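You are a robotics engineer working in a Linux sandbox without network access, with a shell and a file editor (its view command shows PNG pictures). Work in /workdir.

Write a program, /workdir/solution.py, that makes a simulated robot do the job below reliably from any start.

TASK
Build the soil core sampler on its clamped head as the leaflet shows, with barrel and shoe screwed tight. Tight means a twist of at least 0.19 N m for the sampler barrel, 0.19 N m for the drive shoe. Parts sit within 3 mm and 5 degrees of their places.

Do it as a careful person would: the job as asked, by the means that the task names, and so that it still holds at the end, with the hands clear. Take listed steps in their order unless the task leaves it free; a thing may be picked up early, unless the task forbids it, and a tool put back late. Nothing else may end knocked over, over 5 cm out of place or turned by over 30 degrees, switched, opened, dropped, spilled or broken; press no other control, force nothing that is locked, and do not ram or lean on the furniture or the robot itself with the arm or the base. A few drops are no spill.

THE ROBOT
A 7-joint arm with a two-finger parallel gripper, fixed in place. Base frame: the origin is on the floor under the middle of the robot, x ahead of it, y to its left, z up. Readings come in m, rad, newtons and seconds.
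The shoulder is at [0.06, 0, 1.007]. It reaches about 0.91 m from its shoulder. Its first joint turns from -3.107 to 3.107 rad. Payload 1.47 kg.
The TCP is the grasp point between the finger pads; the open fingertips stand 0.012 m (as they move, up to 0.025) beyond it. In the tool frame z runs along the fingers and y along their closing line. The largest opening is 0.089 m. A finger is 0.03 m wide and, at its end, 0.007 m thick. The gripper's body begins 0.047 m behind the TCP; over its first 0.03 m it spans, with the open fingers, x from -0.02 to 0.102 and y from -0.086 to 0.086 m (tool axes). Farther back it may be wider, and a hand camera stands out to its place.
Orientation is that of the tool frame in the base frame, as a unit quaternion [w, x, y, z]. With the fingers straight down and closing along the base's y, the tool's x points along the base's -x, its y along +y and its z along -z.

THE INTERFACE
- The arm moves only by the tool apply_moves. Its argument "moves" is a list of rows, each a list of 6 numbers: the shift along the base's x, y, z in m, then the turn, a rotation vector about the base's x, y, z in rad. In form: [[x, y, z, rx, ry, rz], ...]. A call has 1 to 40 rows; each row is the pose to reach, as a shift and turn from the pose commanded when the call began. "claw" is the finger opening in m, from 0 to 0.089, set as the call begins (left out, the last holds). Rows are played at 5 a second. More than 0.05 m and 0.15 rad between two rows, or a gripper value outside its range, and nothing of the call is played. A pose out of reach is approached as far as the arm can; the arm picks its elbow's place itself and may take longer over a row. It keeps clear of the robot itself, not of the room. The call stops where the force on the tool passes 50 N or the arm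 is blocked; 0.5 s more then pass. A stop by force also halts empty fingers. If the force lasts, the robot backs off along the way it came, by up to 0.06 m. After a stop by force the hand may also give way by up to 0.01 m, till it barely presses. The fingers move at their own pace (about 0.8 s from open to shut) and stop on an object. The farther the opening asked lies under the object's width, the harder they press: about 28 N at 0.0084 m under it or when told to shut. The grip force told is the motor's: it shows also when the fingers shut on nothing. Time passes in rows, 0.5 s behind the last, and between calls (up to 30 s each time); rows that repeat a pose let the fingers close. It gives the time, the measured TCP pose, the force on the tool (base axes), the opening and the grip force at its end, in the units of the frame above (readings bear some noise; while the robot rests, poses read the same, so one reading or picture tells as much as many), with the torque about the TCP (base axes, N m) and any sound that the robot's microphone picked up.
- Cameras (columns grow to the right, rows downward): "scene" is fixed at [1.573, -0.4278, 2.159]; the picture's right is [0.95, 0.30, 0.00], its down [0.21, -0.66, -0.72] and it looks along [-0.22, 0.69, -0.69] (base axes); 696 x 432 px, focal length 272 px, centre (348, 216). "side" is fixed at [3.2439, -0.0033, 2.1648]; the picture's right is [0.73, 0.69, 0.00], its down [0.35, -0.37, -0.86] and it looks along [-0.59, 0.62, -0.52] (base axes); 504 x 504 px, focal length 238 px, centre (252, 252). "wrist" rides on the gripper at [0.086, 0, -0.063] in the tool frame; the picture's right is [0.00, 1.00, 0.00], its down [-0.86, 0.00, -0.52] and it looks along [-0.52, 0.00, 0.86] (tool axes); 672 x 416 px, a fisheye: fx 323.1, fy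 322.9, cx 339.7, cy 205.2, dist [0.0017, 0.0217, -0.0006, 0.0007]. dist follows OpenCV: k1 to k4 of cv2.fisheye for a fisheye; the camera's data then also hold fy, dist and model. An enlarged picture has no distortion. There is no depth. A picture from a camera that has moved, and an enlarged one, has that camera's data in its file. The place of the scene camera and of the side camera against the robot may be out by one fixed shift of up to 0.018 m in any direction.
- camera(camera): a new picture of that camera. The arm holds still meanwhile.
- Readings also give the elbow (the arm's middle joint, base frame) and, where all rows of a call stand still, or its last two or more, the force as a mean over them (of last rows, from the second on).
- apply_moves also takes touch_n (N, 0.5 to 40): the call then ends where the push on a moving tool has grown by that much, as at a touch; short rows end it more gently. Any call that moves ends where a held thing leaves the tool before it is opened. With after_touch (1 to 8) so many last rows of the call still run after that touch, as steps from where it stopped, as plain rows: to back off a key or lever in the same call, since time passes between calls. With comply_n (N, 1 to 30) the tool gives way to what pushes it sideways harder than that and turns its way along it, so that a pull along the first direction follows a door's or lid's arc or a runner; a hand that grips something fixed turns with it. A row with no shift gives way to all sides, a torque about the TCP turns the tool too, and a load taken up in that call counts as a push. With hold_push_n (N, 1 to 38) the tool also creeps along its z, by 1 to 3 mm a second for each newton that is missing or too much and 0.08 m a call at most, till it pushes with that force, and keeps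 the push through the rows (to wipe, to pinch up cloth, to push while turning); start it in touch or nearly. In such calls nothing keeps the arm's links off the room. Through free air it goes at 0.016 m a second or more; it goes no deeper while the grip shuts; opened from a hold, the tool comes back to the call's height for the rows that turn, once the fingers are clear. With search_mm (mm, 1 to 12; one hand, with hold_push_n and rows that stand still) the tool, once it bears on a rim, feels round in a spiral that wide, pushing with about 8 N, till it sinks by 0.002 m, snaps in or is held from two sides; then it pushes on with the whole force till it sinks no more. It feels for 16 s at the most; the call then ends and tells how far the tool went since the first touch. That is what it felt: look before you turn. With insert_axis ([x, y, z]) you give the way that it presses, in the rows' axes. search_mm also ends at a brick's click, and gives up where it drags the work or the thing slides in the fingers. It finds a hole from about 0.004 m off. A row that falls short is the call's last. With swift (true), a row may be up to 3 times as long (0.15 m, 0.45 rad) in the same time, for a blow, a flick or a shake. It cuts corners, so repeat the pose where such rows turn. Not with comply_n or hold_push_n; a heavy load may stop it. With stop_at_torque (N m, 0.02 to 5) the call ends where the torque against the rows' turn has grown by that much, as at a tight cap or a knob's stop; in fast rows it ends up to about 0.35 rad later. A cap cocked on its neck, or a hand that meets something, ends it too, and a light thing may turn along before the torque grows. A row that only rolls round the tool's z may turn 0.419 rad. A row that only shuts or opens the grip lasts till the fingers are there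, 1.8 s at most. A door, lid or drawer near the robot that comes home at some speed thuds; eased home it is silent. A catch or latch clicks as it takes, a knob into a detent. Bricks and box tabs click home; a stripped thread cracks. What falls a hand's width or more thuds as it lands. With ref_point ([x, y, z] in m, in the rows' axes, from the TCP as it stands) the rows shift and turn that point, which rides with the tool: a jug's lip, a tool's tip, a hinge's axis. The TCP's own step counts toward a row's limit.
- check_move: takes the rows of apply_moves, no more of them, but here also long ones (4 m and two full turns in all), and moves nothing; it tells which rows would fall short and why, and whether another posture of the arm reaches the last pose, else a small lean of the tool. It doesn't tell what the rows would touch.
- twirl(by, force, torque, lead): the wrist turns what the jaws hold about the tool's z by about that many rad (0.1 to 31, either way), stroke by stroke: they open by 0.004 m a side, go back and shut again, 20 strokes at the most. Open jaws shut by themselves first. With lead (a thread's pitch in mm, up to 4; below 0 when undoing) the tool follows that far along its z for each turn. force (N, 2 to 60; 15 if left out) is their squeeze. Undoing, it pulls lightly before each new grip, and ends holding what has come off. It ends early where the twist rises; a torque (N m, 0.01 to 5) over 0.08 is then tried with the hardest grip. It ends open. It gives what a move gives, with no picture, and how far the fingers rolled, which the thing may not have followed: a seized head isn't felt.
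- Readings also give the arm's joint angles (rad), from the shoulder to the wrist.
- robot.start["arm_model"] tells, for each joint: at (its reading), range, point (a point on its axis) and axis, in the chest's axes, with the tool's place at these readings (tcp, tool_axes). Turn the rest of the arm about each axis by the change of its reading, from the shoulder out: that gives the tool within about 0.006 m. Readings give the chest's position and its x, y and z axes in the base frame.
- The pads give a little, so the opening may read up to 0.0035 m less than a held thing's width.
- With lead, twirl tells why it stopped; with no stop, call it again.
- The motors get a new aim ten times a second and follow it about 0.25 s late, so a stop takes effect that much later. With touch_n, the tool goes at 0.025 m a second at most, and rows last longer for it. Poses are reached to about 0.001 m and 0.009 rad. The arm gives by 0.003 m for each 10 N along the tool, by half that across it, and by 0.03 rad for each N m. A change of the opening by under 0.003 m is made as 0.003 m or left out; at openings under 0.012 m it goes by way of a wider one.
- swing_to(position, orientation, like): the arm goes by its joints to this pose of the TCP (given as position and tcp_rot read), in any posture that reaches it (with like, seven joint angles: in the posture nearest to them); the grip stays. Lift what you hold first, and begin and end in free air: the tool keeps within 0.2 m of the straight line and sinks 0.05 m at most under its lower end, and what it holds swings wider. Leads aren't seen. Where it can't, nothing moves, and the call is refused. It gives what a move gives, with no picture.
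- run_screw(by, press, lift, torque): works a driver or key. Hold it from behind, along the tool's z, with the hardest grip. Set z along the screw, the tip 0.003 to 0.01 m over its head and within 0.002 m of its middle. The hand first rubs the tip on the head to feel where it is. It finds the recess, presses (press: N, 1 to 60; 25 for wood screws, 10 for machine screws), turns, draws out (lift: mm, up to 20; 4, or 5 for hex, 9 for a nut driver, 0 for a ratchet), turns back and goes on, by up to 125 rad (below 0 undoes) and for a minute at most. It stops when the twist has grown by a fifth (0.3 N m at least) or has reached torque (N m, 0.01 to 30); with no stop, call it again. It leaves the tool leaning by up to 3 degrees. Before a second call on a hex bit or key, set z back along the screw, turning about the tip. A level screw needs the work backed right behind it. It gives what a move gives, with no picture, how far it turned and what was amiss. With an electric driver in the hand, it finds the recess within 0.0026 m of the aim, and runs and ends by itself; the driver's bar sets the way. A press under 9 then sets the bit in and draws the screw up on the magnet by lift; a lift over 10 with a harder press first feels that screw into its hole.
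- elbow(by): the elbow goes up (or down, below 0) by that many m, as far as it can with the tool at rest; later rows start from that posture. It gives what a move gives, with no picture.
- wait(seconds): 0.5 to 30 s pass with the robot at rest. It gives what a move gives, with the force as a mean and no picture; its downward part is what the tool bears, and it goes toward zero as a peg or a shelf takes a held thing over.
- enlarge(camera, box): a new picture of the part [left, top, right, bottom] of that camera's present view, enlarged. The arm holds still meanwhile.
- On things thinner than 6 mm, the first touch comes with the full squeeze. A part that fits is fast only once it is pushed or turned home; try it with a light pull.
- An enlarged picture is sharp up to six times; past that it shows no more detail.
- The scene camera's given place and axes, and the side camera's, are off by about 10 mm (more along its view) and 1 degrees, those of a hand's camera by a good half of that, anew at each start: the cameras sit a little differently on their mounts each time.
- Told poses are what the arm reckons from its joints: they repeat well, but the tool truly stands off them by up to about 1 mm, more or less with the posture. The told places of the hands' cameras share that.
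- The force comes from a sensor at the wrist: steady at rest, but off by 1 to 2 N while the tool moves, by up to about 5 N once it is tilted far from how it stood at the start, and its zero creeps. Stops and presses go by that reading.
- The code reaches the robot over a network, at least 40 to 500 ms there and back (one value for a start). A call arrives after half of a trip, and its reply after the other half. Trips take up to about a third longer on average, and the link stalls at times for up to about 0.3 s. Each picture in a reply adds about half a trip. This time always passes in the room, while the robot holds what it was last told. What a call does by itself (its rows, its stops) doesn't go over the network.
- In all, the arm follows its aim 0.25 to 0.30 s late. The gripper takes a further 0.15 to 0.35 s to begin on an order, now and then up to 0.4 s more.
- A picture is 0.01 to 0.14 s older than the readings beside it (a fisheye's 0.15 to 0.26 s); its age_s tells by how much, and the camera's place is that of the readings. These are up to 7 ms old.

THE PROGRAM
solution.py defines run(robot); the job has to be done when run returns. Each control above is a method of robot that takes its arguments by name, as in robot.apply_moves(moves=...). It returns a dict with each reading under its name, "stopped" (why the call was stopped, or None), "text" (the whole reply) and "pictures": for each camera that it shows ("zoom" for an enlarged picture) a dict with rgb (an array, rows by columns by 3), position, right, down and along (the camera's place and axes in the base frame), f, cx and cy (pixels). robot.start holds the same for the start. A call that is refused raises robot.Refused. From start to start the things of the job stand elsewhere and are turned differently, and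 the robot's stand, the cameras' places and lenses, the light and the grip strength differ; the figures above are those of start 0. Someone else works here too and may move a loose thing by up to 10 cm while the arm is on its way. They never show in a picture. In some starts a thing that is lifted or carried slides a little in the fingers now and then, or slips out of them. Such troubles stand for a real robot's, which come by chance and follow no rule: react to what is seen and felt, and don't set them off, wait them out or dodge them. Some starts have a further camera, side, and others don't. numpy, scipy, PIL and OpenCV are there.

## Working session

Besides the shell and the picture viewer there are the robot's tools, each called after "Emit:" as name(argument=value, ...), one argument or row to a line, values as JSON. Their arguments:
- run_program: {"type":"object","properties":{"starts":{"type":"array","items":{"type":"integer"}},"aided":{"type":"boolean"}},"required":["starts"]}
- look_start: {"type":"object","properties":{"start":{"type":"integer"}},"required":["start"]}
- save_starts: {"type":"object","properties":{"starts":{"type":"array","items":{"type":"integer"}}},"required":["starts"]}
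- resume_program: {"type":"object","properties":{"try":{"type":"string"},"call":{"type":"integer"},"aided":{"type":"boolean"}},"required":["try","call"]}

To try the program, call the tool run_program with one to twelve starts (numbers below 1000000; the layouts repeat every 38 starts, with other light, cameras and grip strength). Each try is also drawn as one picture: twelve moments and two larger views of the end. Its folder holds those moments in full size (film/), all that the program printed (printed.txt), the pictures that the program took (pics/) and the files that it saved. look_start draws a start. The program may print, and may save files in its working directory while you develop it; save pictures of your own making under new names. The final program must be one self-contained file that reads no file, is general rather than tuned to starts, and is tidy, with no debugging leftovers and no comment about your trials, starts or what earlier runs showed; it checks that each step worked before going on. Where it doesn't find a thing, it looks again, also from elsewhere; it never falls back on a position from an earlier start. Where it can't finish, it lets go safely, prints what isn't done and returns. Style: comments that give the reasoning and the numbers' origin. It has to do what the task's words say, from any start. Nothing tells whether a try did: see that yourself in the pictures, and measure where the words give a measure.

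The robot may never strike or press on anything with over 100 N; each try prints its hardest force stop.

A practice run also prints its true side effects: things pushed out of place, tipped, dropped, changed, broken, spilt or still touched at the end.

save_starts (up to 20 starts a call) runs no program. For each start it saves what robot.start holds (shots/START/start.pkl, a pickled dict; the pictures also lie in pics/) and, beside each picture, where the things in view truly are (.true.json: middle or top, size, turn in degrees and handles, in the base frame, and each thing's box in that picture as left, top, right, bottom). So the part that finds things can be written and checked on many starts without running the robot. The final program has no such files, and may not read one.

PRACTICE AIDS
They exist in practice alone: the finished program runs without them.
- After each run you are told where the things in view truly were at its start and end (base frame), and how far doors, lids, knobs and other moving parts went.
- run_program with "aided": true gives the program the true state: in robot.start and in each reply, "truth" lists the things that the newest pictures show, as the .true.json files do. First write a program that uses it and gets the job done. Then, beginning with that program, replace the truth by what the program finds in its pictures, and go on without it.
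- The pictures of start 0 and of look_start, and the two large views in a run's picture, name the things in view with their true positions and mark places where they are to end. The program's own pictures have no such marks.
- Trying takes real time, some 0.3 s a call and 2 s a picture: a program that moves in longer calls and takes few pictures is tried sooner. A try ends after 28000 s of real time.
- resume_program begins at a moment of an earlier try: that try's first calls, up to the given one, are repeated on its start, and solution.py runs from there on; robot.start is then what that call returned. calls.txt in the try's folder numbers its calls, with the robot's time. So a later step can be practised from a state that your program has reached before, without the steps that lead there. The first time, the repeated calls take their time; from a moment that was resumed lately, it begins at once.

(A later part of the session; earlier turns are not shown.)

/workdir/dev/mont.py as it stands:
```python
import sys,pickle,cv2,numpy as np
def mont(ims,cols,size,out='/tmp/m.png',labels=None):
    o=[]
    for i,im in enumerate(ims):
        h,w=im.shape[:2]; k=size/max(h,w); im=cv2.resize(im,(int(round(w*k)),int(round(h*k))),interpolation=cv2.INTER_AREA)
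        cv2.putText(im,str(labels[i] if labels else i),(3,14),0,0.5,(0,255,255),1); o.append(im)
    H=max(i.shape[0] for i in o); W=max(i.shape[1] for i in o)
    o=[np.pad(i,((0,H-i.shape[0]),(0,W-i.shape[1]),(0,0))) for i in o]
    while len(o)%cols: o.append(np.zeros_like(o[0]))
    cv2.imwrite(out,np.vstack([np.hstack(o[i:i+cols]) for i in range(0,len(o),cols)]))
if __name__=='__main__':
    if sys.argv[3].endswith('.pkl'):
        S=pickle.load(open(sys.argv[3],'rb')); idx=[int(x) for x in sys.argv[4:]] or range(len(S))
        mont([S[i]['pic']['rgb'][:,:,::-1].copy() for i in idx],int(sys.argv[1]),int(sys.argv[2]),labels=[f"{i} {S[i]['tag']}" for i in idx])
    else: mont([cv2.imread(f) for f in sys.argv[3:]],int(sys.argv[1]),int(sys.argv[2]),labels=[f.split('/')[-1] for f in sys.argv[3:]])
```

```bash
cd /workdir && cat src/i_plan.py src/j_bench.py
```

```text
HOVER = 0.06  # how far back along the fingers the hand looks before it goes in


class Stance:
    """A pose of the tool, the posture for it, and how awkward it is."""

    def __init__(self, cost, p, R, q):
        self.cost, self.p, self.R, self.q = cost, p, R, q


def holds(part):
    """The ways to have the part in the hand, as (cost, its pose in the tool frame), the best first."""
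    result, (points, margins) = [], hand_points(part.opening)
    for rank, (height, depth) in enumerate(part.grips):
        for slant, aside in grid(np.radians(np.arange(-180, 180, 10)), [0.0, -7 * MM, 7 * MM]):
            axis = -np.array([np.sin(slant), 0.0, np.cos(slant)])
            gripped = np.array([aside, 0.0, fingertip(part.width) - depth])
            held = Pose(gripped + (part.shape.half - height) * axis, axis)
            if (Turned(part.shape, held).gap(points) - margins).min() > 2 * MM:
                # Fingers along the axis centre a part best. The barrel has to be turned up in any case.
                skew = 0.0 if part is BARREL else 1.5 * abs(slant)
                result.append((skew + 0.7 * rank + 100 * abs(aside), held))
    return sorted(result, key=lambda hold: hold[0])


class Planner:
    """Finds poses and ways in which the hand and the arm keep clear of the solids."""

    def __init__(self, chain, solids):
        self.chain, self.solids = chain, solids
        self.base = Block(chain.shoulder - 0.1 * UP, np.eye(3), [0.07, 0.07, 0.17])

    def gaps(self, p, R, points, margins):
        """For each pose, the least distance of the points from each solid."""
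        gaps = np.ones((len(p), len(self.solids) + 1))
        world = p[:, None] + points @ R.transpose(0, 2, 1)
        for i, solid in enumerate(self.solids + [self.base]):
            if solid.gap(p).min() < 0.2:  # no point of the hand is farther than that from the TCP
                gaps[:, i] = (solid.gap(world) - margins).min(1)
        return gaps

    def link_gap(self, q):
        points = self.chain.links(q)
        return np.min([solid.gap(points).min(1) for solid in self.solids], 0) - self.chain.LINK_RADIUS

    def stances(self, p, R, hand, rise=0.0, room=MM):
        """Those of the poses that can be taken, from behind or from as high as rise, the best first."""
        if not len(p):
            return []
        q, good = self.chain.solve(p, R)
        # A stretched or folded elbow and a bent-back wrist leave no room to adjust.
        cost = (3 * np.maximum(1.2 - q[:, 3], 0) ** 2 + 5 * np.maximum(q[:, 3] - 2.6, 0) ** 2
                + 3 * np.maximum(q[:, 5] - 1.9, 0) ** 2 + 2 * np.maximum(np.abs(q[:, 6]) - 2.6, 0)
                + 0.05 * q[:, 4] ** 2 + 0.03 * q[:, 6] ** 2 + 0.5 * np.arccos(np.clip(-R[:, 2, 2], -1, 1)) ** 2)
        good &= (q[:, 3] > 0.7) & (q[:, 5] < 2.5)
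        for back, up in ((0.0, 0.0), (HOVER / 2, 0.0), (HOVER, 0.0), (0.0, rise)):
            if not good.any():
                return []
            p, R, q, cost = p[good], R[good], q[good], cost[good]
            at = p - back * R[..., 2] + up * UP
            gaps = self.gaps(at, R, *hand)
            there, good = self.chain.solve(at, R, q) if back or up else (q, True)
            good = good & (gaps.min(1) > room) & (self.link_gap(there) > 0.01) & (np.abs(there - q).max(1) < 0.9)
            cost = cost + 0.7 * np.exp(-np.maximum(gaps, 0.0) / (6 * MM)).sum(1) * (up == 0.0)
        return [Stance(cost[i], p[i], R[i], q[i]) for i in np.argsort(cost) if good[i]]

    def handlings(self, part, held, pose, rise=0.03):
        """The stances that have the held part at the pose. They differ by a spin about its axis."""
        in_tool, in_base = (np.column_stack([*across(axis), axis]) for axis in (held.axis, pose.axis))
        R = in_base @ turn(np.arange(24)[:, None] * np.pi / 12 * UP) @ in_tool.T
        R = R[R[:, 2, 2] < 0.2]
        p = pose.middle - R @ held.middle
        # The camera has to see the part, so its line of sight counts as part of the hand.
        points, margins = hand_points(part.opening, part.width)
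        sight = np.linspace([0.02, 0.0, 0.008], Arm.EYE, 10)
        hand = np.vstack([points, sight]), np.r_[margins, np.zeros(len(sight))]
        above = (p[:, 2:] + R[:, 2] @ points.T).min(1) > TABLE + MM
        return self.stances(p[above], R[above], hand, rise)

    def fittings(self, part, held, head):
        """The stances that put the held part on the head, at least far enough for it to stay."""
        return self.handlings(part, held, standing(part, head, part.stays), part.entry + LOOK - part.stays)

    def direct(self, part, pose, head, fittings):
        """The best (cost, hold, stance) to pick the part up with and fit it, or None.

        fittings keeps what was worked out for each hold.
        """
        best = None
        for i, (cost, held) in enumerate(HOLDS[part]):
            if best and cost > best[0] - 1.4:  # even the best stances add about that much
                break
            picks = self.handlings(part, held, pose) if fittings.get(i, True) else []
            if picks and i not in fittings:
                fittings[i] = self.fittings(part, held, head)
            for pick in picks[:6]:
                for fitting in fittings[i][:8]:
                    total = cost + 1.5 * pick.cost + fitting.cost + 0.05 * np.abs(pick.q - fitting.q).sum()
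                    if not best or total < best[0]:
                        best = (total, held, pick)
        return best

    def rests(self, part, spots):
        """Poses on the table to put the part down in: in the open and at an easy reach."""
        room = np.min([solid.gap(spots + 0.01 * UP) for solid in self.solids if solid.gap(spots).max() > MM], 0)
        merit = np.minimum(room, 0.1) - 0.4 * np.abs(np.linalg.norm((spots - self.chain.shoulder)[:, :2], axis=1) - 0.52)
        axes = [UP] + [level(yaw) for yaw in np.arange(12) * np.pi / 6]
        for _ in range(3):
            spot = spots[np.argmax(np.where(room > part.shape.half + 0.025, merit, -np.inf))]
            merit[np.linalg.norm(spots - spot, axis=1) < 0.08] = -1.0
            yield [resting(part.shape, spot, axis).moved(MM * UP) for axis in axes]

    def two_step(self, part, pose, head, spots, fittings, held=None):
        """The best (cost, hold, stance to pick, pose to put down in) after which the part can be fitted, or None."""
        firsts = [(0.0, held, None)]
        if held is None:
            picks = [(cost, held, self.handlings(part, held, pose)[:1]) for cost, held in HOLDS[part]]
            firsts = sorted([(cost / 3 + pick[0].cost, held, pick[0]) for cost, held, pick in picks if pick],
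                            key=lambda first: first[0])[:20]
        for rests in self.rests(part, spots):
            plans = []
            for rest in rests:
                puts = [(cost + put.cost, held, pick) for cost, held, pick in firsts
                        for put in self.handlings(part, held, rest)[:1]]
                then = puts and self.direct(part, rest, head, fittings)
                if then:
                    cost, held, pick = min(puts, key=lambda put: put[0])
                    plans.append((cost + then[0], held, pick, rest))
            if plans:
                return min(plans, key=lambda plan: plan[0])
        return None

    def is_clear(self, q, hand, room):
        p, R, _, _ = self.chain.forward(q)
        return (self.gaps(p, R, *hand).min(1) >= room) & (self.link_gap(q) > 0.0)

    def raised(self, start, goal, heights):
        """Postures on the straight line from one to the other, with the tool at these heights."""
        q = np.linspace(start, goal, len(heights))
        p, R, _, _ = self.chain.forward(q)
        return self.chain.solve(np.c_[np.linspace(p[0], p[-1], len(q))[:, :2], heights], R, q)[0]

    def route(self, start, goal, hand, low):
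        """Postures that lead from one to the other, or None.

        The way is straight if that is clear, else over the top. A low way
        instead keeps as close to the table as the things on it allow.
        """
        ends, R, _, _ = self.chain.forward(np.array([start, goal]))
        room = min(12 * MM, 0.7 * self.gaps(ends, R, *hand).min())
        legs = max(np.linalg.norm(ends[1] - ends[0]) / 0.15, np.abs(goal - start)[:6].max() / 0.7, 1)
        count = int(np.ceil(legs * (8 if low else 1))) + 1
        courses = [np.linspace(*ends[:, 2], count)] + [np.full(count, ends[:, 2].max() + up) for up in np.arange(0.0, 0.3, 0.03)]
        if low:
            course = np.full(count, ends[:, 2].min())
            for z in course[0] + np.arange(0.0, 0.2, 0.01):
                course[~self.is_clear(self.raised(start, goal, np.full(count, z)), hand, room)] = z + 0.01
            # It climbs a step before it has to, and comes down a step late.
            courses.insert(0, maximum_filter1d(course, 3))
        for course in courses:
            q = np.vstack([start, self.raised(start, goal, course), goal])
            if self.is_clear(filled(q, 0.03), hand, room - MM).all():
                return np.array([b for a, b in zip(q, q[1:]) if np.abs(b - a).max() > 0.005] or [goal])
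        return None


def filled(q, step):
    """The postures with others between them, so that no joint turns by more than the step."""
    legs = [np.linspace(a, b, int(np.abs(b - a).max() / step) + 2)[1:] for a, b in zip(q, q[1:])]
    return np.vstack([q[0]] + legs)


def standing(part, head, foot):
    """The part upright on the head's axis, with its foot at this height."""
    return Pose([*head.middle[:2], foot + part.shape.half])


LOOK = 0.035  # a held part hangs this high over its entry while the camera looks past it
HOLDS = {part: holds(part) for part in PARTS}


class Bench:
    """What is known of the workplace, the looks that keep it up to date, and safe ways through it."""

    def __init__(self, arm):
        self.arm = arm
        self.calibrated = False
        self.head = self.scene = None
        self.clamp = []
        self.loose = {}  # parts on the table and their poses
        self.fitted = {}  # parts on the head and their poses
        self.carried = None  # the part in the hand
        self.held = None  # its pose in the tool frame

    def bodies(self, without=None):
        """The head and the parts that are at rest."""
        poses = {**self.loose, **self.fitted}
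        return [Turned(HEAD, self.head)] + [Turned(p.shape, pose) for p, pose in poses.items() if p is not without]

    def planner(self, without=None):
        return Planner(self.arm.chain, self.scene.solids + self.clamp + self.bodies(without))

    def in_hand(self):
        return self.held.out_of(self.arm.p, self.arm.R)

    def check_grip(self):
        """Fingers that lose their part close further."""
        if self.carried and abs(self.arm.width - self.carried.width) > 4 * MM:
            self.carried = None
            raise Setback("it has left the fingers")

    def travel(self, goal):
        """Go to the posture by a way that is clear, for the carried part too.

        The parts are round, so they are carried low and slowly: one that slips
        out then stays near where it lands.
        """
        arm, planner = self.arm, self.planner()
        points, margins = hand_points(round(arm.width, 3))
        if self.carried:
            corners = Turned(self.carried.shape, self.held).corners()
            points, margins = np.vstack([points, corners]), np.r_[margins, np.zeros(len(corners))]
        for _ in range(4):
            if planner.gaps(arm.p[None], arm.R[None], points, margins).min() < 3 * MM:
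                arm.shift(0.015 * UP)
        route = planner.route(arm.q, goal, (points, margins), low=bool(self.carried))
        if route is None:
            raise Setback("no way there is clear")
        for move, way in [(arm.glide, route)] if self.carried else [(arm.swing, q) for q in route]:
            move(way)
            self.check_grip()
            if arm.stopped:
                raise Setback(f"the arm was stopped: {arm.stopped}")

    def travel_to(self, p, R, near=None):
        q, reached = self.arm.chain.solve(p[None], R[None], None if near is None else near[None])
        if not reached[0]:
            raise Setback("that is out of reach")
        self.travel(q[0])

    def station(self, azimuth, radius):
        """The posture in which the camera looks straight down from 0.41 m, above both leaflets."""
        R = tool_axes(azimuth + np.pi, Arm.EYE_TILT)
        eye = np.r_[self.arm.chain.shoulder[:2], TABLE + 0.41] + min(radius, 0.74) * level(azimuth)
        return self.arm.chain.solve((eye - R @ Arm.EYE)[None], R[None])[0][0]

    def stations(self):
        """Places to look from: three round the head, then others for what those miss."""
        out = (self.head.middle - self.arm.chain.shoulder)[:2]
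        offsets = [(0.3, -0.04), (-0.3, -0.04), (0.0, 0.08), (0.55, -0.12), (0.0, -0.18), (-0.55, -0.12), (-0.5, 0.1)]
        return [self.station(azimuth_of(out) + aside, np.linalg.norm(out) + farther) for aside, farther in offsets]

    def close_view(self, shape, pose, spare=0.008):
        """An enlarged view of the shape that knows what may stand in its way."""
        view = self.arm.close_view(pose.middle, np.hypot(shape.radius, shape.half) + spare)
        others = self.clamp[:2] + [body for body in self.bodies() if body.shape is not shape]
        if self.carried and self.carried.shape is not shape:
            others.append(Turned(self.carried.shape, self.in_hand()))
        view.covers = [other for other in others if other.gap(pose.middle) < 0.09]
        return view

    def find_head(self):
        """Look over the table from where the hand is, then to both sides, until the head shows."""
        arm = self.arm
        start = azimuth_of(arm.p - arm.chain.shoulder)
        arm.shift(UP * max(0.0, TABLE + 0.40 - arm.p[2]), step=0.03, claw=0.089)
        for radius, aside in grid([0.6, 0.45], [0.0, 0.55, -0.55, 1.1, -1.1]):
            try:
                arm.swing(self.station(start + aside, radius))
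                view = arm.wide_view()
                masks = sort_colours(view)
            except Setback:
                continue
            for guess in guess_head(view, masks)[:2]:
                sighting = sight_head(arm.close_view(guess.middle, 0.04), guess, 6 * MM)
                if sighting:
                    arm.mount, self.head = solve_mount([sighting], guess, arm.mount)
                    return sighting
        raise Setback("the clamped head is nowhere to be seen")

    def calibrate(self, sighting):
        """Find the camera's true place on the hand from views of the head.

        Turning the hand tells the camera's offset from the head's, and views from
        near and far, left and right, tell its tilt from its shift.
        """
        arm, sightings, sights = self.arm, [sighting], []
        for q in self.stations()[:3]:
            arm.swing(q)
            view = arm.wide_view()
            sights.append((view, sort_colours(view)))
        self.scene = Scene(sights, self.head.middle, [])
        yaw = azimuth_of(arm.chain.shoulder - self.head.middle)
        # (Turn of the hand, the head's place in the tool frame.) The fingertips stay above the liner's top.
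        for twist, place in [(0.0, (0, 0, 140)), (0.0, (40, 70, 95)), (0.0, (40, -70, 95)), (0.0, (-45, 0, 85)),
                             (2.1, (0, 0, 85)), (-2.1, (0, 0, 85))]:
            R = tool_axes(yaw + twist)
            try:
                self.travel_to(self.head.middle - R @ place * MM, R)
            except Setback:
                continue
            arm.rows(np.zeros((1, 6)))  # to let the hand come to rest
            reach = 16 * MM if len(sightings) < 3 else 8 * MM
            sighting = sight_head(arm.close_view(self.head.middle, 0.028 + reach), self.head, reach)
            if sighting:
                sightings.append(sighting)
                arm.mount, self.head = solve_mount(sightings, self.head, arm.mount)
        if len(sightings) < 5:
            raise Setback("the head shows too poorly to check the camera by")
        self.calibrated = True

    def spot(self, part, view, masks, slopes):
        """The pose of a part that shows in this wide view, checked in an enlarged one, or None."""
        for guess in guess_part(part, view, masks, slopes)[:3]:
            pose, support = fit_either_way(part.shape, self.close_view(part.shape, guess, 0.012), guess)
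            if support > SURE:
                return pose
        return None

    def survey(self, wanted):
        """Look at the whole table afresh. Any loose part may have been moved since the last time."""
        before, self.loose, sights = self.loose, {}, []
        # The big parts first, so that a small one isn't seen into them.
        missing = [part for part in (BARREL, SHOE, LINER, PISTON, CATCHER) if part not in self.fitted]
        stations = self.stations()
        # What isn't found lying as usual from the first three is looked for in every way and from everywhere.
        for i, q in enumerate(stations[:3] + stations[2::-1] + stations[3:]):
            if i >= 3 and wanted not in missing:
                break
            self.loose, known = {**before, **self.loose}, self.loose
            try:
                self.travel(q)
            finally:
                self.loose = known
            view = self.arm.wide_view()
            masks = sort_colours(view)
            sights.append((view, masks))
            for part in list(missing):
                for body in self.bodies():
                    view.hide(body.corners(MM))
                if part in before and is_still_there(part, view, masks, before[part]):
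                    self.loose[part] = before[part]
                elif pose := self.spot(part, view, masks, part.slopes[:1] if i < 3 else part.slopes):
                    self.loose[part] = pose
                if part in self.loose:
                    missing.remove(part)
        if not self.clamp:
            self.clamp = clamp_solids(self.head, clamp_yaw(sights, self.head))
        # A part that wasn't recognised is among the scene's things of unknown form.
        self.scene = Scene(sights, self.head.middle, self.clamp + self.bodies())

    def look_on_table(self, part):
        """Measure a loose part from close by."""
        guess = self.loose[part]
        pose, support = fit_on_table(part.shape, self.close_view(part.shape, guess), guess, 4 * MM)
        if support < SURE:
            raise Setback("it isn't where it was")
        self.loose[part] = pose
        return pose

    def look_in_hand(self):
        """Measure how the carried part sits in the fingers. It can slide and swivel between their pads."""
        self.check_grip()
        shape, arm = self.carried.shape, self.arm
        view = self.close_view(shape, self.in_hand(), 0.012)
        guess, (x, y, z) = self.in_hand(), arm.R.T
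        free = ways([MM * x, 0.3 * MM * y, MM * z], [0.005 * x, 0.03 * y, 0.005 * z])
        pose, support = view.fit(shape, guess, free)
        if support < 0.8:
            shifts = grid(span(0.012, MM), [0.0], span(0.016, MM)) @ arm.R.T
            guess, _ = view.search(shape, [guess.moved(0.0, a * y) for a in span(0.6, 0.06)], shifts, MM)
            pose, support = max((pose, support), view.fit(shape, guess, free), key=lambda fit: fit[1])
        if support < 0.5:
            raise Setback("it can't be made out in the fingers")
        self.held = pose.into(arm.p, arm.R)

    def look_at_stack(self):
        """Measure the axis again in the arm's present posture, which shifts it by up to a millimetre."""
        top = self.bodies()[-1] if self.fitted else self.bodies()[0]
        view = self.close_view(top.shape, top.pose, 0.004)
        pose, support = view.fit(top.shape, top.pose, ways(np.diag([1.0, 1.0, 0.1]) * MM), 1.5 * MM)
        return pose if support > SURE else top.pose

    def look_on_head(self, part):
        """Measure a part on the head's axis, anywhere from its seat to its entry. Returns its pose or None."""
        guess = standing(part, self.head, part.rest)
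        view = self.close_view(part.shape, guess.moved(0.004 * UP))
        free = ways(np.diag([0.4, 0.4, 2.0]) * MM, 0.02 * np.eye(3)[:2])
        heights = np.arange(part.seat - part.rest - MM, part.entry - part.rest + 3 * MM, 0.7 * MM)
        shifts = grid(span(0.7 * MM, 0.7 * MM), span(0.7 * MM, 0.7 * MM), heights)
        pose, support = view.fit(part.shape, view.search(part.shape, [guess], shifts, 0.7 * MM)[0], free)
        return pose if support > SURE else None
```

```bash
cd /workdir && cat src/k_job.py; cat dev/hooks.py; cat dev/lib.py
```

```text
TWIST = 0.30  # N m: half as much again as the 0.19 asked for
PUSH = 10.0  # N: enough for chamfers to centre a part, and well under the 28 N of the grip
ROUNDS = 7  # fresh starts on one part before the job is given up


class Job:
    """The handling of the parts."""

    def __init__(self, robot):
        self.arm = Arm(robot)
        self.bench = Bench(self.arm)
        self.left = list(PARTS)

    def pose_for(self, held, pose):
        """The tool's pose, turned least from the present one, that has the held part at the pose."""
        axis = self.arm.R @ held.axis
        R = turn(unit(np.cross(axis, pose.axis) + 1e-12) * angle_between(axis, pose.axis)) @ self.arm.R
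        return pose.middle - R @ held.middle, R

    def reach_for(self, stance):
        """Go to hover behind the stance, then look before moving in."""
        self.bench.travel_to(stance.p - HOVER * stance.R[:, 2], stance.R, stance.q)

    def move_in(self, p, R):
        """Slide the open fingers round a part, stopping if they touch anything."""
        arm = self.arm
        arm.go(p - 0.8 * HOVER * R[:, 2], R)
        arm.go(p, R, step=5 * MM, touch_n=4.0)
        if arm.stopped:
            raise Setback("the fingers met something")

    def back_out(self):
        self.arm.shift(-HOVER * self.arm.R[:, 2], step=0.012)

    def pick(self, part, held, stance):
        arm, bench = self.arm, self.bench
        arm.claw(part.opening)
        self.reach_for(stance)
        self.move_in(*self.pose_for(held, bench.look_on_table(part)))
        arm.settle(bench.look_on_table(part).middle, held.middle)
        arm.claw(part.width - 0.01)
        # The pads centre the part between them and set it square.
        held = bench.loose.pop(part).into(arm.p, arm.R)
        bench.carried, bench.held = part, Pose(held.middle * [1, 0, 1], held.axis * [1, 0, 1])
        bench.check_grip()
        arm.shift(0.018 * UP, step=0.006)
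        bench.look_in_hand()

    def carry(self, stances, rise):
        """Bring the part to hang over the first of the stances that the arm gets to."""
        arm, trouble = self.arm, Setback("there is no room to set it down")
        for stance in sorted(stances, key=lambda s: s.cost + 0.05 * np.abs(s.q - arm.q).sum())[:4]:
            try:
                return self.bench.travel_to(stance.p + rise * UP, stance.R, stance.q)
            except Setback as why:
                trouble = why
                if not self.bench.carried or arm.stopped:
                    break
        raise trouble

    def line_up(self, pose):
        """Bring the carried part to the pose, looking again until it has kept still in the fingers."""
        arm, bench, foot = self.arm, self.bench, -self.bench.carried.shape.half
        for _ in range(4):
            held = bench.held
            arm.go(*self.pose_for(held, pose), step=0.01)
            arm.settle(pose.at(foot), held.at(foot), 0.4 * MM)
            bench.look_in_hand()
            if np.linalg.norm(bench.held.at(foot) - held.at(foot)) < 0.5 * MM:
                return

    def let_go(self):
        """Open the fingers and draw them back. The arm first gives up its push, 0.3 mm for each newton."""
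        arm, bench = self.arm, self.bench
        if arm.force[2] > 4:
            arm.shift(UP * 0.3 * MM * (arm.force[2] - 2))
        part, pose, bench.carried = bench.carried, bench.in_hand(), None
        arm.claw(part.opening)
        self.back_out()
        return pose

    def put_down(self, pose):
        arm, bench, part = self.arm, self.bench, self.bench.carried
        self.carry(bench.planner().handlings(part, bench.held, pose), 0.03)
        bench.look_in_hand()
        arm.go(*self.pose_for(bench.held, pose.moved(8 * MM * UP)), step=0.01)
        arm.shift(-0.012 * UP, step=MM, touch_n=2.5)
        bench.check_grip()
        bench.loose[part] = self.let_go()

    def put_on(self):
        """Set the carried part on the head, or on what is built on it, and push it down."""
        arm, bench, part = self.arm, self.bench, self.bench.carried
        stances = bench.planner().fittings(part, bench.held, bench.head)
        self.carry(stances, part.entry + LOOK - part.stays)
        bench.look_in_hand()
        axis = bench.look_at_stack()
        for search in (2.0, 3.0, 5.0):
            self.line_up(standing(part, axis, part.entry + 4 * MM))
            arm.shift(UP * (part.rest - MM - self.foot()), step=2 * MM, touch_n=4.0)
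            if self.push_on() or self.push_on(search_mm=search):
                bench.fitted[part] = self.let_go()
                return
        arm.shift(UP * (part.entry + LOOK - self.foot()), step=0.01)
        raise Setback("it doesn't go on")

    def foot(self):
        return self.bench.in_hand().at(-self.bench.carried.shape.half)[2]

    def push_on(self, **search):
        """Push the carried part down for as long as it gives. True if it is on far enough to stay."""
        arm, bench, part = self.arm, self.bench, self.bench.carried
        for _ in range(6):
            bench.check_grip()
            before = self.foot()
            arm.rows(np.zeros((8, 6)), hold_push_n=PUSH, insert_axis=[0.0, 0.0, -1.0], **search)
            if self.foot() > before - MM or self.foot() < part.rest + MM:
                break
        bench.look_in_hand()
        return self.foot() < part.stays + 2 * MM

    def bring(self, part):
        """Take the part to the head, or to a better place on the table if it can't be fitted from where it is."""
        bench, fittings = self.bench, {}
        planner, pose = bench.planner(part), bench.loose[part]
        direct = planner.direct(part, pose, bench.head, fittings)
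        # Plain cases cost up to 3. Above 5 the fingers pass within a millimetre or two of something.
        if not direct or direct[0] > 5:
            detour = planner.two_step(part, pose, bench.head, bench.scene.spots, fittings)
            if detour and (not direct or detour[0] + 1 < direct[0]):
                self.pick(part, *detour[1:3])
                return self.put_down(detour[3])
        if not direct:
            raise Setback("the fingers can't get at it")
        self.pick(part, *direct[1:])
        self.put_on()

    def stance_above(self, p, opening, part):
        """A stance with the fingers straight down at this place."""
        R = np.array([tool_axes(yaw) for yaw in np.arange(12) * np.pi / 6])
        stances = self.bench.planner(part).stances(np.tile(p, (12, 1)), R, hand_points(opening), room=0.0)
        if not stances:
            raise Setback("there is no room above it")
        return stances[0]

    def press_home(self, part):
        """Push on the part's top with the fingertips, which stand just inside its rim."""
        arm, pose = self.arm, self.bench.fitted[part]
        opening = max(part.width - 0.012, 0.014)
        stance = self.stance_above(pose.at(part.shape.half) + (fingertip(opening) + 4 * MM) * UP, opening, part)
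        self.reach_for(stance)
        arm.go(stance.p, stance.R, step=0.012, claw=opening)
        arm.settle(stance.p)
        arm.shift(-0.012 * UP, step=2 * MM, touch_n=4.0)
        arm.rows(np.zeros((12, 6)), hold_push_n=25.0)
        self.back_out()
        arm.claw(part.opening)

    def screw(self, part):
        """Turn the part down from above. True if it ended against the full twist."""
        arm, pose = self.arm, self.bench.fitted[part]
        height, depth = part.grips[0] if part is SHOE else (0.06, 0.012)
        p = pose.at(height - part.shape.half) + (fingertip(part.width) - depth) * UP
        stance = self.stance_above(p, part.opening + 0.01, part)
        self.reach_for(stance)
        p[:2] = self.bench.look_at_stack().middle[:2]
        self.move_in(p, stance.R)
        # The threads have a pitch of 2 mm and take three turns.
        for _ in range(6):
            arm.settle(np.r_[p[:2], arm.p[2]])
            arm.read(arm.call("twirl", by=2 * np.pi, force=15.0, torque=TWIST, lead=2.0))
            if arm.stopped:
                break
        tight = "torque" in (arm.stopped or "")
        self.back_out()
        return tight

    def drive_home(self, part):
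        """Bring a part that is on the head to its seat, and see that it is there."""
        bench, tight = self.bench, not part.screwed
        for _ in range(4):
            pose = bench.look_on_head(part)
            if pose is None:
                del bench.fitted[part]
                raise Setback("it isn't on the head")
            bench.fitted[part] = pose
            if tight and pose.at(-part.shape.half)[2] < part.seat + 1.8 * MM and angle_between(pose.axis, UP) < 0.05:
                bench.fitted[part] = standing(part, pose, part.seat)
                return
            if part.screwed:
                tight = self.screw(part)
            else:
                self.press_home(part)
        raise Setback("it doesn't reach its seat")

    def make_safe(self):
        """After a setback: put down what is still in the hand, and get the fingers clear."""
        arm, bench = self.arm, self.bench
        if bench.carried:
            with suppress(Setback):
                plan = bench.planner().two_step(bench.carried, None, bench.head, bench.scene.spots, {}, bench.held)
                if plan:
                    return self.put_down(plan[3])
        with suppress(Setback):
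            if bench.carried:
                arm.shift(UP * (TABLE - arm.p[2]), step=5 * MM, touch_n=4.0)
                self.let_go()
            else:
                self.back_out()

    def withdraw(self):
        """Take the hand well away from the work."""
        if self.bench.scene:
            with suppress(Setback):
                self.bench.travel(self.bench.stations()[0])

    def review(self, part):
        """See what the head holds. A falling part may land in its place, or knock out the one before it."""
        bench = self.bench
        self.reach_for(self.stance_above(np.r_[bench.head.middle[:2], part.entry + 0.04], part.opening, part))
        if part not in bench.loose and (pose := bench.look_on_head(part)):
            bench.fitted[part] = pose
            return
        below = next(reversed(bench.fitted), None)
        if below and not below.screwed and not bench.look_on_head(below):
            del bench.fitted[below]
            self.left.insert(0, below)
            raise Setback(f"the {below.name} has come off")
        if part not in bench.loose:
            raise Setback("it is nowhere to be seen")

    def advance(self, after_setback):
        """Take the next step: get to know the place, or fit a part."""
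        bench, part = self.bench, self.left[0]
        if not bench.calibrated:
            bench.calibrate(bench.find_head())
        if part not in bench.fitted:
            bench.survey(part)
            if after_setback or part not in bench.loose:
                self.review(part)
        if part in bench.loose:
            self.bring(part)
        if part in bench.fitted:
            self.drive_home(part)
            print(f"{self.left.pop(0).name}: in place")


def run(robot):
    job, after_setback = Job(robot), False
    rounds = dict.fromkeys(PARTS, ROUNDS)
    while job.left and rounds[job.left[0]]:
        part = job.left[0]
        rounds[part] -= 1
        try:
            job.advance(after_setback)
            after_setback = False
        except Setback as why:
            print(f"{part.name}: {why}")
            job.make_safe()
            after_setback = True
    job.withdraw()
    if job.left:
        print("Not done:", ", ".join(part.name for part in job.left))


# ---------------- development hooks (never part of the final file) ----------------
import pickle as _pk, time as _tm, sys as _sys, traceback as _tb
np.set_printoptions(precision=4, suppress=True, linewidth=220)
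_L = open("log.txt", "w"); _S = {"t": 0, "truth": {}, "n": 0, "calls": 0, "fits": []}
def _log(*a):
    _L.write(f"[{_S['calls']:3d} {_S['t']:6.1f}] " + " ".join(str(x) for x in a) + "\n"); _L.flush()
_print = print
def print(*a): _print(f"[{_S['calls']}]", *a); _log("PRINT", *a)
def _who(k=2):
    f = _sys._getframe(k); out = []
    while f and len(out) < 3:
        n = f.f_code.co_name
        if n not in ("rows", "shift", "go", "call", "w", "picture", "close_view", "<listcomp>", "_call"): out.append(n)
        f = f.f_back
    return "<".join(out)
_call0 = Arm.call
def _call(self, control, **k):
    _S["calls"] += 1
    try: r = _call0(self, control, **k)
    except Setback as e:
        _log("REFUSED", control, _who(), e); raise
    _S["t"] = r.get("time_s", _S["t"])
    for t in r.get("truth") or []: _S["truth"][t["name"]] = t
    _S["now"] = {t["name"]: t for t in r.get("truth") or []}
    if control != "enlarge":
        o = {a: b for a, b in k.items() if a not in ("moves", "position", "orientation", "like")}
        if "moves" in k: o = dict(n=len(k["moves"]), d=(np.array(k["moves"][-1]) * 1e3).round(1).tolist(), **o)
        ex = [l for l in r["text"].split("\n") if not l.startswith(("time_s", "position", "tcp_rot", "contact_force", "ft_torque", "width", "gripper_force", "joint angles", "elbow", "chest", "joints allow", "mean force", "truth"))]
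        _log(control[:5], _who(), o, "p", r["position"], "F", r["contact_force"], "T", r["ft_torque"], "w", r["width"], *(["q", r["joint angles"]] if control == "swing_to" else []), *(ex or []))
    return r
Arm.call = _call
_pic0 = Arm.picture
def _pic(self, box):
    v = _pic0(self, box); _S["n"] += 1; v.n = _S["n"]; v.truth = _S["now"]; v.tool = (self.p.copy(), self.R.copy(), self.width); v.mount = self.mount.copy()
    return v
Arm.picture = _pic
_fit0 = View.fit
def _name(shape): return next((p.name for p in PARTS if p.shape is shape), "head")
def _fit(self, shape, pose, free, reach=1.0 * MM):
    r, s = _fit0(self, shape, pose, free, reach)
    t = getattr(self, "truth", {}).get(_name(shape))
    err = "" if t is None else f"true-err {((r.middle - t['centre']) * 1e3).round(1)} tilt {t['tilt']}"
    _log("fit", f"pic{getattr(self, 'n', 0)}", _who(), _name(shape), "sup %.2f" % s, r.middle, r.axis.round(3), "moved", ((r.middle - pose.middle) * 1e3).round(1), "n", len(self.outline(shape, r)[0]), err)
    _S["fits"].append(dict(n=getattr(self, "n", 0), who=_who(), name=_name(shape), middle=r.middle, axis=r.axis, guess=(pose.middle, pose.axis), support=s, truth=t, tool=getattr(self, "tool", None),
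        eye=self.eye, axes=self.axes, f=self.f, centre=self.centre, pixels=self.outline(shape, r)[1], free=np.array(free), covers=[(_name(c.shape), c.pose.middle, c.pose.axis) for c in self.covers if hasattr(c, "shape")]))
    return r, s
View.fit = _fit
_sm0 = solve_mount
def solve_mount(sightings, head, mount):
    m, h = _sm0(sightings, head, mount); res = []
    for v, px in sightings:
        v.set_mount(m); res.append(float(np.linalg.norm(v.project(h.at(RIM)) - px) * v.pixel_size(h.middle) * 1e3))
    _log("mount", (m * 1e3).round(1), "head", h.middle, "res", np.round(res, 2)); return m, h
def _wrap(cls, name, show):
    f0 = getattr(cls, name)
    def w(self, *a, **k):
        t0 = _tm.process_time(); r = f0(self, *a, **k); _log(name, show(self, a, r), "cpu %.1f" % (_tm.process_time() - t0)); return r
    setattr(cls, name, w)
def _sl(h): return f"slant {np.degrees(np.arctan2(-h.axis[0], -h.axis[2])):.1f} mid {(h.middle * 1e3).round(1)}"
_wrap(Planner, "direct", lambda s, a, r: a[0].name + (f" cost {r[0]:.1f} {_sl(r[1])} q {r[2].q.round(2)}" if r else " none"))
_wrap(Planner, "two_step", lambda s, a, r: a[0].name + (f" cost {r[0]:.1f} {_sl(r[1])} to {r[3].middle} {r[3].axis}" if r else " none"))
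_wrap(Bench, "look_in_hand", lambda s, a, r: _sl(s.held))
_wrap(Bench, "survey", lambda s, a, r: {p.name.split()[1]: x.middle.round(3).tolist() for p, x in s.loose.items()})
_run0 = run
def run(robot):
    try: _run0(robot)
    except Exception: _print(_tb.format_exc()[-900:]); _log(_tb.format_exc())
    finally:
        _pk.dump(_S["fits"], open("fits.pkl", "wb")); _print(f"t={_S['t']} calls={_S['calls']} pics={_S['n']} cpu={_tm.process_time():.0f}")
import glob,pickle,sys,json,time
sys.path.insert(0,'/workdir/dev')
from mont import mont
exec(compile(''.join(open(f).read() for f in sorted(glob.glob('/workdir/src/*.py'))),'all','exec'))
np.set_printoptions(precision=4,suppress=True,linewidth=200)
def draw(v,shape,pose,im=None,col=(0,255,255),sp=2*MM):
    if im is None: im=(255*(v.rgb[:,:,::-1]/255)**0.75).astype('u1').copy()
    for u in v.outline(shape,pose,sp)[1]: cv2.circle(im,(int(round(u[0]*8)),int(round(u[1]*8))),10,col,-1,cv2.LINE_AA,3)
    return im
def load_run(d):
    F=pickle.load(open(d+'/fits.pkl','rb')); Z=sorted(glob.glob(d+'/pics/*_zoom.png'),key=lambda s:int(s.split('/')[-1].split('_')[0]))
    return F,Z
SH={p.name:p.shape for p in PARTS}; SH['head']=HEAD
def view_of(f,Z):
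    im=cv2.imread(Z[f['n']-1])[:,:,::-1]
    v=View(dict(rgb=im,f=f['f'],cx=f['centre'][0],cy=f['centre'][1],position=f['eye'],right=f['axes'][:,0],down=f['axes'][:,1],along=f['axes'][:,2]))
    p,R,w=f['tool']
    for low,high in hand_boxes(w)[:6]: v.hide(p+grid(*zip(low,high))@R.T)
    v.covers=[Turned(SH[n],Pose(m,a)) for n,m,a in f['covers']]
    return v
def pic_of(png):
    j=json.load(open(png[:-3]+'json')); j['rgb']=cv2.imread(png)[:,:,::-1]; return j
def wide_of(png,mount=np.zeros(6),width=0.089):
    v=View(pic_of(png),mount); R=v.told_axes@Arm.EYE_AXES.T; p=v.told_eye-R@Arm.EYE
    for low,high in hand_boxes(width)[:6]: v.hide(p+grid(*zip(low,high))@R.T)
    v.hidden[int(0.83*len(v.hidden)):]=1; return v
def show_masks(v,m):
    im=v.rgb[:,:,::-1].astype('u1').copy()
    for k,c in dict(paper=(255,0,255),green=(0,160,0),red=(0,0,255),orange=(0,140,255),blue=(255,0,0),white=(255,255,0),dark=(0,255,255)).items():
        cv2.drawContours(im,cv2.findContours(np.uint8(m[k]),cv2.RETR_LIST,cv2.CHAIN_APPROX_NONE)[0],-1,c,2 if k=='paper' else 1)
    return im
def show_scene(sc,centre,extra=()):
    st=span(0.4,1.25*MM); cells=(np.r_[centre[:2],0]+grid(st[::-1],st[::-1],[0.])).reshape(len(st),len(st),3); im=np.full(cells.shape,255,'u1')
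    for z,c in ((.75,(200,200,200)),(.80,(120,120,120)),(.90,(0,0,255)),(.99,(0,0,120))):
        for s in list(sc.solids)+list(extra): im[s.gap(cells+z*UP)<1e-4]=c
    for s in sc.spots: cv2.circle(im,(int((centre[1]+.4-s[1])/.00125),int((centre[0]+.4-s[0])/.00125)),1,(0,160,0),-1)
    cv2.circle(im,(320,320),4,(255,0,0),-1); return im
```

```bash
cd /workdir && ls runs | tail -20; cat dev/lg.sh dev/scene.py; cat runs/017_start39/printed.txt; dev/lg.sh 017_start39 60 140 220 | grep -v "swing<travel<survey" | head -70
```

```text
013_start67
013_start71
014_start71
015_start52
016_start52
016_start53
016_start61
016_start71
017_start38
017_start39
017_start40
017_start42
017_start43
017_start47
017_start52
017_start53
017_start56
017_start66
017_start67
017_start8
#!/bin/bash
# lg.sh run from to [width]
awk -F'[][ ]+' -v a=$2 -v b=$3 '$2>=a && $2<=b' /workdir/runs/$1/log.txt | cut -c1-${4:-230}
# scene.py RUN first_pic_n last_pic_n : masks of the wide views among these pictures, and the scene from them
exec(open('/workdir/dev/lib.py').read())
import re
def mount_of(d):
    l=[x for x in open(d+'/log.txt') if '] mount' in x][-1]; a=re.findall(r'\[([^\]]*)\]',l)
    return np.array(a[1].split(),float)/1e3,Pose(np.array(a[2].split(),float))
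def wides(d,a,b):
    F,Z=load_run(d); m,h=mount_of(d); out=[]
    for z in Z[a-1:b]:
        j=json.load(open(z[:-3]+'json'))
        if j['f']<480 and j['position'][2]>1.1: v=wide_of(z,m,0.04); out.append((v,sort_colours(v)))
    return out,h
if __name__=='__main__' and len(sys.argv)>3:
    S,h=wides('runs/'+sys.argv[1],int(sys.argv[2]),int(sys.argv[3])); sc=Scene(S,h.middle,[]); S=S[:5]
    mont([show_masks(*s) for s in S]+[show_scene(sc,h.middle)],2 if len(S)<4 else 3,640 if len(S)<4 else 520)
[74] ejector piston: in place
[84] core liner: the fingers can't get at it
[98] core liner: the fingers can't get at it
[113] core liner: the fingers can't get at it
[128] core liner: the fingers can't get at it
[144] core liner: the fingers can't get at it
[159] core liner: the fingers can't get at it
[173] core liner: the fingers can't get at it
[176] Not done: core liner, sampler barrel, core catcher, drive shoe
t=270.4 calls=176 pics=71 cpu=101
[ 60   72.0] fit pic28 look_at_stack<put_on<bring head sup 0.90 [0.5558 0.194  0.7844] [0. 0. 1.] moved [-0.2 -0.1  0.1] n 342 
[ 61   73.8] apply line_up<put_on<bring {'n': 4, 'd': [-0.3, -0.3, -30.8, 2.4, -0.8, 0.0]} p [0.5555, 0.1951, 0.8416] F [-0.2, -0.1, 0.5] T [0.02, -0.02, 0.01] w 0.0247
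[ 62   74.6] apply settle<line_up<put_on {'n': 1, 'd': [-0.4, -0.4, -0.2, 0.0, 0.0, 0.0]} p [0.5561, 0.1936, 0.8414] F [-0.1, -0.1, 0.2] T [0.01, -0.01, 0.01] w 0.0247
[ 63   75.5] apply settle<line_up<put_on {'n': 1, 'd': [-0.9, 0.6, -0.0, 0.0, 0.0, 0.0]} p [0.5543, 0.1945, 0.8418] F [-0.5, 0.0, 0.1] T [0.0, -0.07, 0.01] w 0.0247
[ 64   76.3] apply settle<line_up<put_on {'n': 1, 'd': [0.4, 0.0, -0.3, 0.0, 0.0, 0.0]} p [0.5544, 0.1944, 0.8418] F [-0.2, 0.1, 0.0] T [-0.01, -0.03, 0.01] w 0.0247
[ 65   77.1] apply settle<line_up<put_on {'n': 1, 'd': [0.3, 0.1, -0.3, 0.0, 0.0, 0.0]} p [0.5552, 0.1947, 0.8411] F [-0.5, -0.2, 0.0] T [0.03, -0.07, 0.0] w 0.0247
[ 66   77.9] apply settle<line_up<put_on {'n': 1, 'd': [-0.3, -0.1, 0.2, 0.0, 0.0, 0.0]} p [0.555, 0.1946, 0.8409] F [-0.3, -0.1, 0.0] T [0.01, -0.05, 0.0] w 0.0247
[ 67   77.9] fit pic29 look_in_hand<line_up<put_on ejector piston sup 0.96 [0.5555 0.1936 0.8135] [-0.007 -0.001  1.   ] moved [-0. -0. -0.] n 109 true-err [ 0.5 -1.4  0.5] tilt 1
[ 67   77.9] look_in_hand slant -0.3 mid [-0.7  0.3 27.7] cpu 0.1
[ 68   81.2] apply put_on<bring<advance {'n': 11, 'd': [-0.0, -0.0, -20.5, 0.0, 0.0, 0.0], 'touch_n': 4.0} p [0.5551, 0.1945, 0.8221] F [0.1, -0.1, 0.6] T [0.0, 0.04, 0.01] w 0.0247 stopped in row 11: the force on the to
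[ 69   83.4] apply push_on<put_on<bring {'n': 8, 'd': [0.0, 0.0, 0.0, 0.0, 0.0, 0.0], 'hold_push_n': 10.0, 'insert_axis': [0.0, 0.0, -1.0]} p [0.5555, 0.1946, 0.8219] F [-2.9, -1.2, 10.1] T [0.04, 0.19, 0.01] w 0.0247
[ 70   83.4] fit pic30 look_in_hand<push_on<put_on ejector piston sup 0.95 [0.5564 0.1943 0.7949] [-0.     0.001  1.   ] moved [0.2 0.3 0.3] n 92 true-err [ 1.4 -0.7  0.9] tilt 0
[ 70   83.4] look_in_hand slant -0.9 mid [-0.3  0.3 27.4] cpu 0.1
[ 71   84.4] apply let_go<put_on<bring {'n': 1, 'd': [0.0, 0.0, 2.4, 0.0, 0.0, 0.0]} p [0.5555, 0.1946, 0.8219] F [-0.8, -0.2, 5.1] T [0.04, 0.08, 0.0] w 0.0247
[ 72   86.3] apply claw<let_go<put_on {'n': 2, 'd': [0.0, 0.0, 0.0, 0.0, 0.0, 0.0], 'claw': 0.0388} p [0.5553, 0.1945, 0.822] F [0.1, 0.0, 0.4] T [-0.01, 0.02, 0.01] w 0.0385
[ 73   88.0] apply back_out<let_go<put_on {'n': 5, 'd': [-0.6, -0.5, 60.0, 0.0, 0.0, 0.0]} p [0.5539, 0.1935, 0.8791] F [0.1, -0.1, 0.1] T [0.02, 0.02, 0.0] w 0.0385
[ 74   88.0] fit pic31 look_on_head<drive_home<advance ejector piston sup 0.98 [0.5565 0.1941 0.7947] [ 0.    -0.002  1.   ] moved [-0.2  0.1 -0.4] n 117 true-err [ 1.5 -0.9  0.7] tilt 0
[ 74   88.0] PRINT ejector piston: in place
[ 78   91.5] fit pic33 fit_on_table<fit_either_way<spot drive shoe sup 0.20 [0.5058 0.2989 0.759 ] [-0.003  0.001  1.   ] moved [ 0.2 -0.1  0. ] n 306 true-err [-236.2  260.9    0. ] tilt 0
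[ 78   91.5] fit pic33 fit_on_table<fit_either_way<spot drive shoe sup 0.11 [0.5058 0.292  0.759 ] [ 0.001  0.001 -1.   ] moved [0.1 0.2 0. ] n 218 true-err [-236.2  254.     0. ] tilt 0
[ 84  101.7] survey {'liner': [0.502, 0.299, 0.78], 'catcher': [0.491, 0.384, 0.748], 'barrel': [0.448, 0.196, 0.764], 'shoe': [0.743, 0.037, 0.759]} cpu 4.1
[ 84  101.7] direct core liner none cpu 2.9
[ 84  101.7] two_step core liner none cpu 3.0
[ 84  101.7] PRINT core liner: the fingers can't get at it
[ 85  110.3] apply back_out<make_safe<run {'n': 5, 'd': [-28.9, -11.1, 51.4, 0.0, 0.0, 0.0]} p [0.5633, 0.1977, 1.1031] F [0.0, 0.0, 0.2] T [0.0, 0.0, 0.02] w 0.0385
[ 89  112.6] fit pic37 fit_on_table<fit_either_way<spot drive shoe sup 0.17 [0.5058 0.2984 0.759 ] [-0.004 -0.     1.   ] moved [ 0.3 -0.1  0. ] n 306 true-err [-236.2  260.4    0. ] tilt 0
[ 89  112.6] fit pic37 fit_on_table<fit_either_way<spot drive shoe sup 0.16 [0.5082 0.306  0.759 ] [ 0.     0.001 -1.   ] moved [0.2 0.3 0. ] n 218 true-err [-233.8  268.     0. ] tilt 0
[ 95  123.1] survey {'liner': [0.502, 0.299, 0.78], 'catcher': [0.491, 0.384, 0.748], 'barrel': [0.448, 0.196, 0.764], 'shoe': [0.743, 0.037, 0.759]} cpu 4.3
[ 96  124.7] swing swing<travel<travel_to {} p [0.5735, 0.2001, 0.9787] F [0.0, 0.0, 0.3] T [0.0, 0.0, 0.01] w 0.0385 q [0.279, 0.073, 0.093, 2.009, 0.003, 0.784, -0.079]
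[ 97  126.5] swing swing<travel<travel_to {} p [0.5554, 0.1941, 0.9059] F [0.2, -0.2, 0.5] T [0.03, 0.04, 0.0] w 0.0385 q [0.356, 0.262, 0.019, 1.892, -0.007, 0.984, -0.145]
[ 98  126.5] fit pic40 look_on_head<review<advance ejector piston sup 0.95 [0.5562 0.1942 0.795 ] [0.003 0.002 1.   ] moved [0.2 0.2 0.6] n 119 true-err [ 1.2 -0.8  1. ] tilt 0
[ 98  126.5] direct core liner none cpu 3.7
[ 98  126.5] two_step core liner none cpu 3.7
[ 98  126.5] PRINT core liner: the fingers can't get at it
[ 99  135.8] apply back_out<make_safe<run {'n': 5, 'd': [-0.1, 0.0, 60.0, 0.0, 0.0, 0.0]} p [0.5555, 0.1941, 0.9661] F [0.3, -0.1, -0.1] T [0.02, 0.05, 0.0] w 0.0385
[103  138.2] fit pic42 fit_on_table<fit_either_way<spot sampler barrel sup 0.59 [0.4474 0.1963 0.7638] [-0.984  0.175 -0.004] moved [-0.4 -1.2 -0.1] n 238 true-err [ 1.4 -0.7  0.8] tilt 90
[103  138.2] fit pic42 fit_on_table<fit_either_way<spot sampler barrel sup 0.28 [0.4488 0.1978 0.7639] [ 0.993 -0.118 -0.004] moved [ 0.1  0.3 -0. ] n 267 true-err [2.8 0.8 0.9] tilt 90
[104  138.2] fit pic43 fit_on_table<fit_either_way<spot drive shoe sup 0.16 [0.506  0.2986 0.759 ] [-0.003  0.     1.   ] moved [ 0.5 -0.2  0. ] n 306 true-err [-236.   260.6    0. ] tilt 0
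[104  138.2] fit pic43 fit_on_table<fit_either_way<spot drive shoe sup 0.12 [0.5085 0.3051 0.759 ] [-0.001 -0.    -1.   ] moved [-0.2 -0.1 -0. ] n 218 true-err [-233.5  267.1   -0. ] tilt 0
[110  149.4] survey {'liner': [0.502, 0.299, 0.78], 'catcher': [0.491, 0.384, 0.748], 'barrel': [0.448, 0.196, 0.764], 'shoe': [0.743, 0.037, 0.759]} cpu 5.1
[111  151.6] swing swing<travel<travel_to {} p [0.5737, 0.2003, 0.9795] F [0.3, 0.4, -0.1] T [-0.05, 0.04, 0.01] w 0.0385 q [0.279, 0.075, 0.093, 2.004, 0.007, 0.787, -0.084]
[112  152.7] swing swing<travel<travel_to {} p [0.5559, 0.1937, 0.9057] F [0.5, 0.1, 0.1] T [-0.01, 0.07, 0.0] w 0.0385 q [0.368, 0.264, 0.003, 1.89, 0.003, 0.986, -0.152]
[113  152.7] fit pic46 look_on_head<review<advance ejector piston sup 0.99 [0.5557 0.194  0.7943] [-0.001 -0.002  1.   ] moved [-0.3 -0.  -0.1] n 123 true-err [ 0.7 -1.   0.3] tilt 0
[113  152.7] direct core liner none cpu 4.0
[113  152.7] two_step core liner none cpu 3.8
[113  152.7] PRINT core liner: the fingers can't get at it
[114  162.3] apply back_out<make_safe<run {'n': 5, 'd': [-0.0, -0.2, 60.0, 0.0, 0.0, 0.0]} p [0.5557, 0.1937, 0.966] F [-0.1, 0.5, -0.5] T [-0.07, -0.01, 0.0] w 0.0385
[118  164.8] fit pic48 fit_on_table<fit_either_way<spot sampler barrel sup 0.56 [0.4474 0.1966 0.7638] [-0.985  0.174 -0.005] moved [ 0.3 -0.  -0.1] n 233 true-err [ 1.4 -0.4  0.8] tilt 90
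[118  164.8] fit pic48 fit_on_table<fit_either_way<spot sampler barrel sup 0.26 [0.4486 0.1979 0.7639] [ 0.992 -0.123 -0.005] moved [-0.2  0.4 -0. ] n 266 true-err [2.6 0.9 0.9] tilt 90
[119  164.8] fit pic49 fit_on_table<fit_either_way<spot drive shoe sup 0.17 [0.5059 0.2992 0.759 ] [-0.003  0.     1.   ] moved [0.4 0.1 0. ] n 306 true-err [-236.1  261.2    0. ] tilt 0
[119  164.8] fit pic49 fit_on_table<fit_either_way<spot drive shoe sup 0.12 [0.5066 0.2914 0.759 ] [-0.     0.001 -1.   ] moved [ 0.3 -0.6 -0. ] n 218 true-err [-235.4  253.4   -0. ] tilt 0
[125  176.1] survey {'liner': [0.502, 0.299, 0.78], 'catcher': [0.491, 0.384, 0.748], 'barrel': [0.448, 0.196, 0.764], 'shoe': [0.743, 0.037, 0.759]} cpu 5.3
[126  178.3] swing swing<travel<travel_to {} p [0.5745, 0.2003, 0.9796] F [0.1, 0.4, -0.1] T [-0.04, 0.0, 0.0] w 0.0385 q [0.284, 0.08, 0.087, 1.997, -0.003, 0.794, -0.077]
[127  179.4] swing swing<travel<travel_to {} p [0.5565, 0.1934, 0.9059] F [-0.1, -0.2, -0.6] T [0.03, -0.02, 0.01] w 0.0385 q [0.356, 0.271, 0.017, 1.878, -0.003, 0.998, -0.147]
[128  179.4] fit pic52 look_on_head<review<advance ejector piston sup 0.98 [0.5559 0.1934 0.7933] [0.005 0.    1.   ] moved [-0.   0.1  0.3] n 121 true-err [ 0.9 -1.6 -0.7] tilt 0
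[128  179.4] direct core liner none cpu 3.9
[128  179.4] two_step core liner none cpu 3.8
[128  179.4] PRINT core liner: the fingers can't get at it
[129  189.0] apply back_out<make_safe<run {'n': 5, 'd': [0.3, 0.1, 60.0, 0.0, 0.0, 0.0]} p [0.5567, 0.1937, 0.9667] F [0.0, 0.2, -0.1] T [-0.03, 0.0, 0.0] w 0.0385
[133  191.4] fit pic54 fit_on_table<fit_either_way<spot sampler barrel sup 0.59 [0.4473 0.1965 0.7638] [-0.985  0.175 -0.003] moved [-0.1 -0.2 -0.1] n 241 true-err [ 1.3 -0.5  0.8] tilt 90
[133  191.4] fit pic54 fit_on_table<fit_either_way<spot sampler barrel sup 0.42 [0.4569 0.1951 0.764 ] [ 0.986 -0.17   0.001] moved [-0.1  0.   0.1] n 262 true-err [10.9 -1.9  1. ] tilt 90
[134  191.4] fit pic55 fit_on_table<fit_either_way<spot sampler barrel sup 0.58 [0.4472 0.1964 0.7638] [-0.984  0.175 -0.003] moved [-0.   0.2 -0.1] n 241 true-err [ 1.2 -0.6  0.8] tilt 90
[134  191.4] fit pic55 fit_on_table<fit_either_way<spot sampler barrel sup 0.28 [0.4483 0.1972 0.7639] [ 0.99  -0.14  -0.003] moved [ 0.3  0.1 -0. ] n 267 true-err [2.3 0.2 0.9] tilt 90
[135  191.4] fit pic56 fit_on_table<fit_either_way<spot drive shoe sup 0.19 [0.5057 0.2987 0.759 ] [-0.002  0.001  1.   ] moved [0.6 0.2 0. ] n 306 true-err [-236.3  260.7    0. ] tilt 0
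[135  191.4] fit pic56 fit_on_table<fit_either_way<spot drive shoe sup 0.17 [0.5086 0.3061 0.759 ] [ 0.001 -0.    -1.   ] moved [ 0.3  0.4 -0. ] n 218 true-err [-233.4  268.1   -0. ] tilt 0
```

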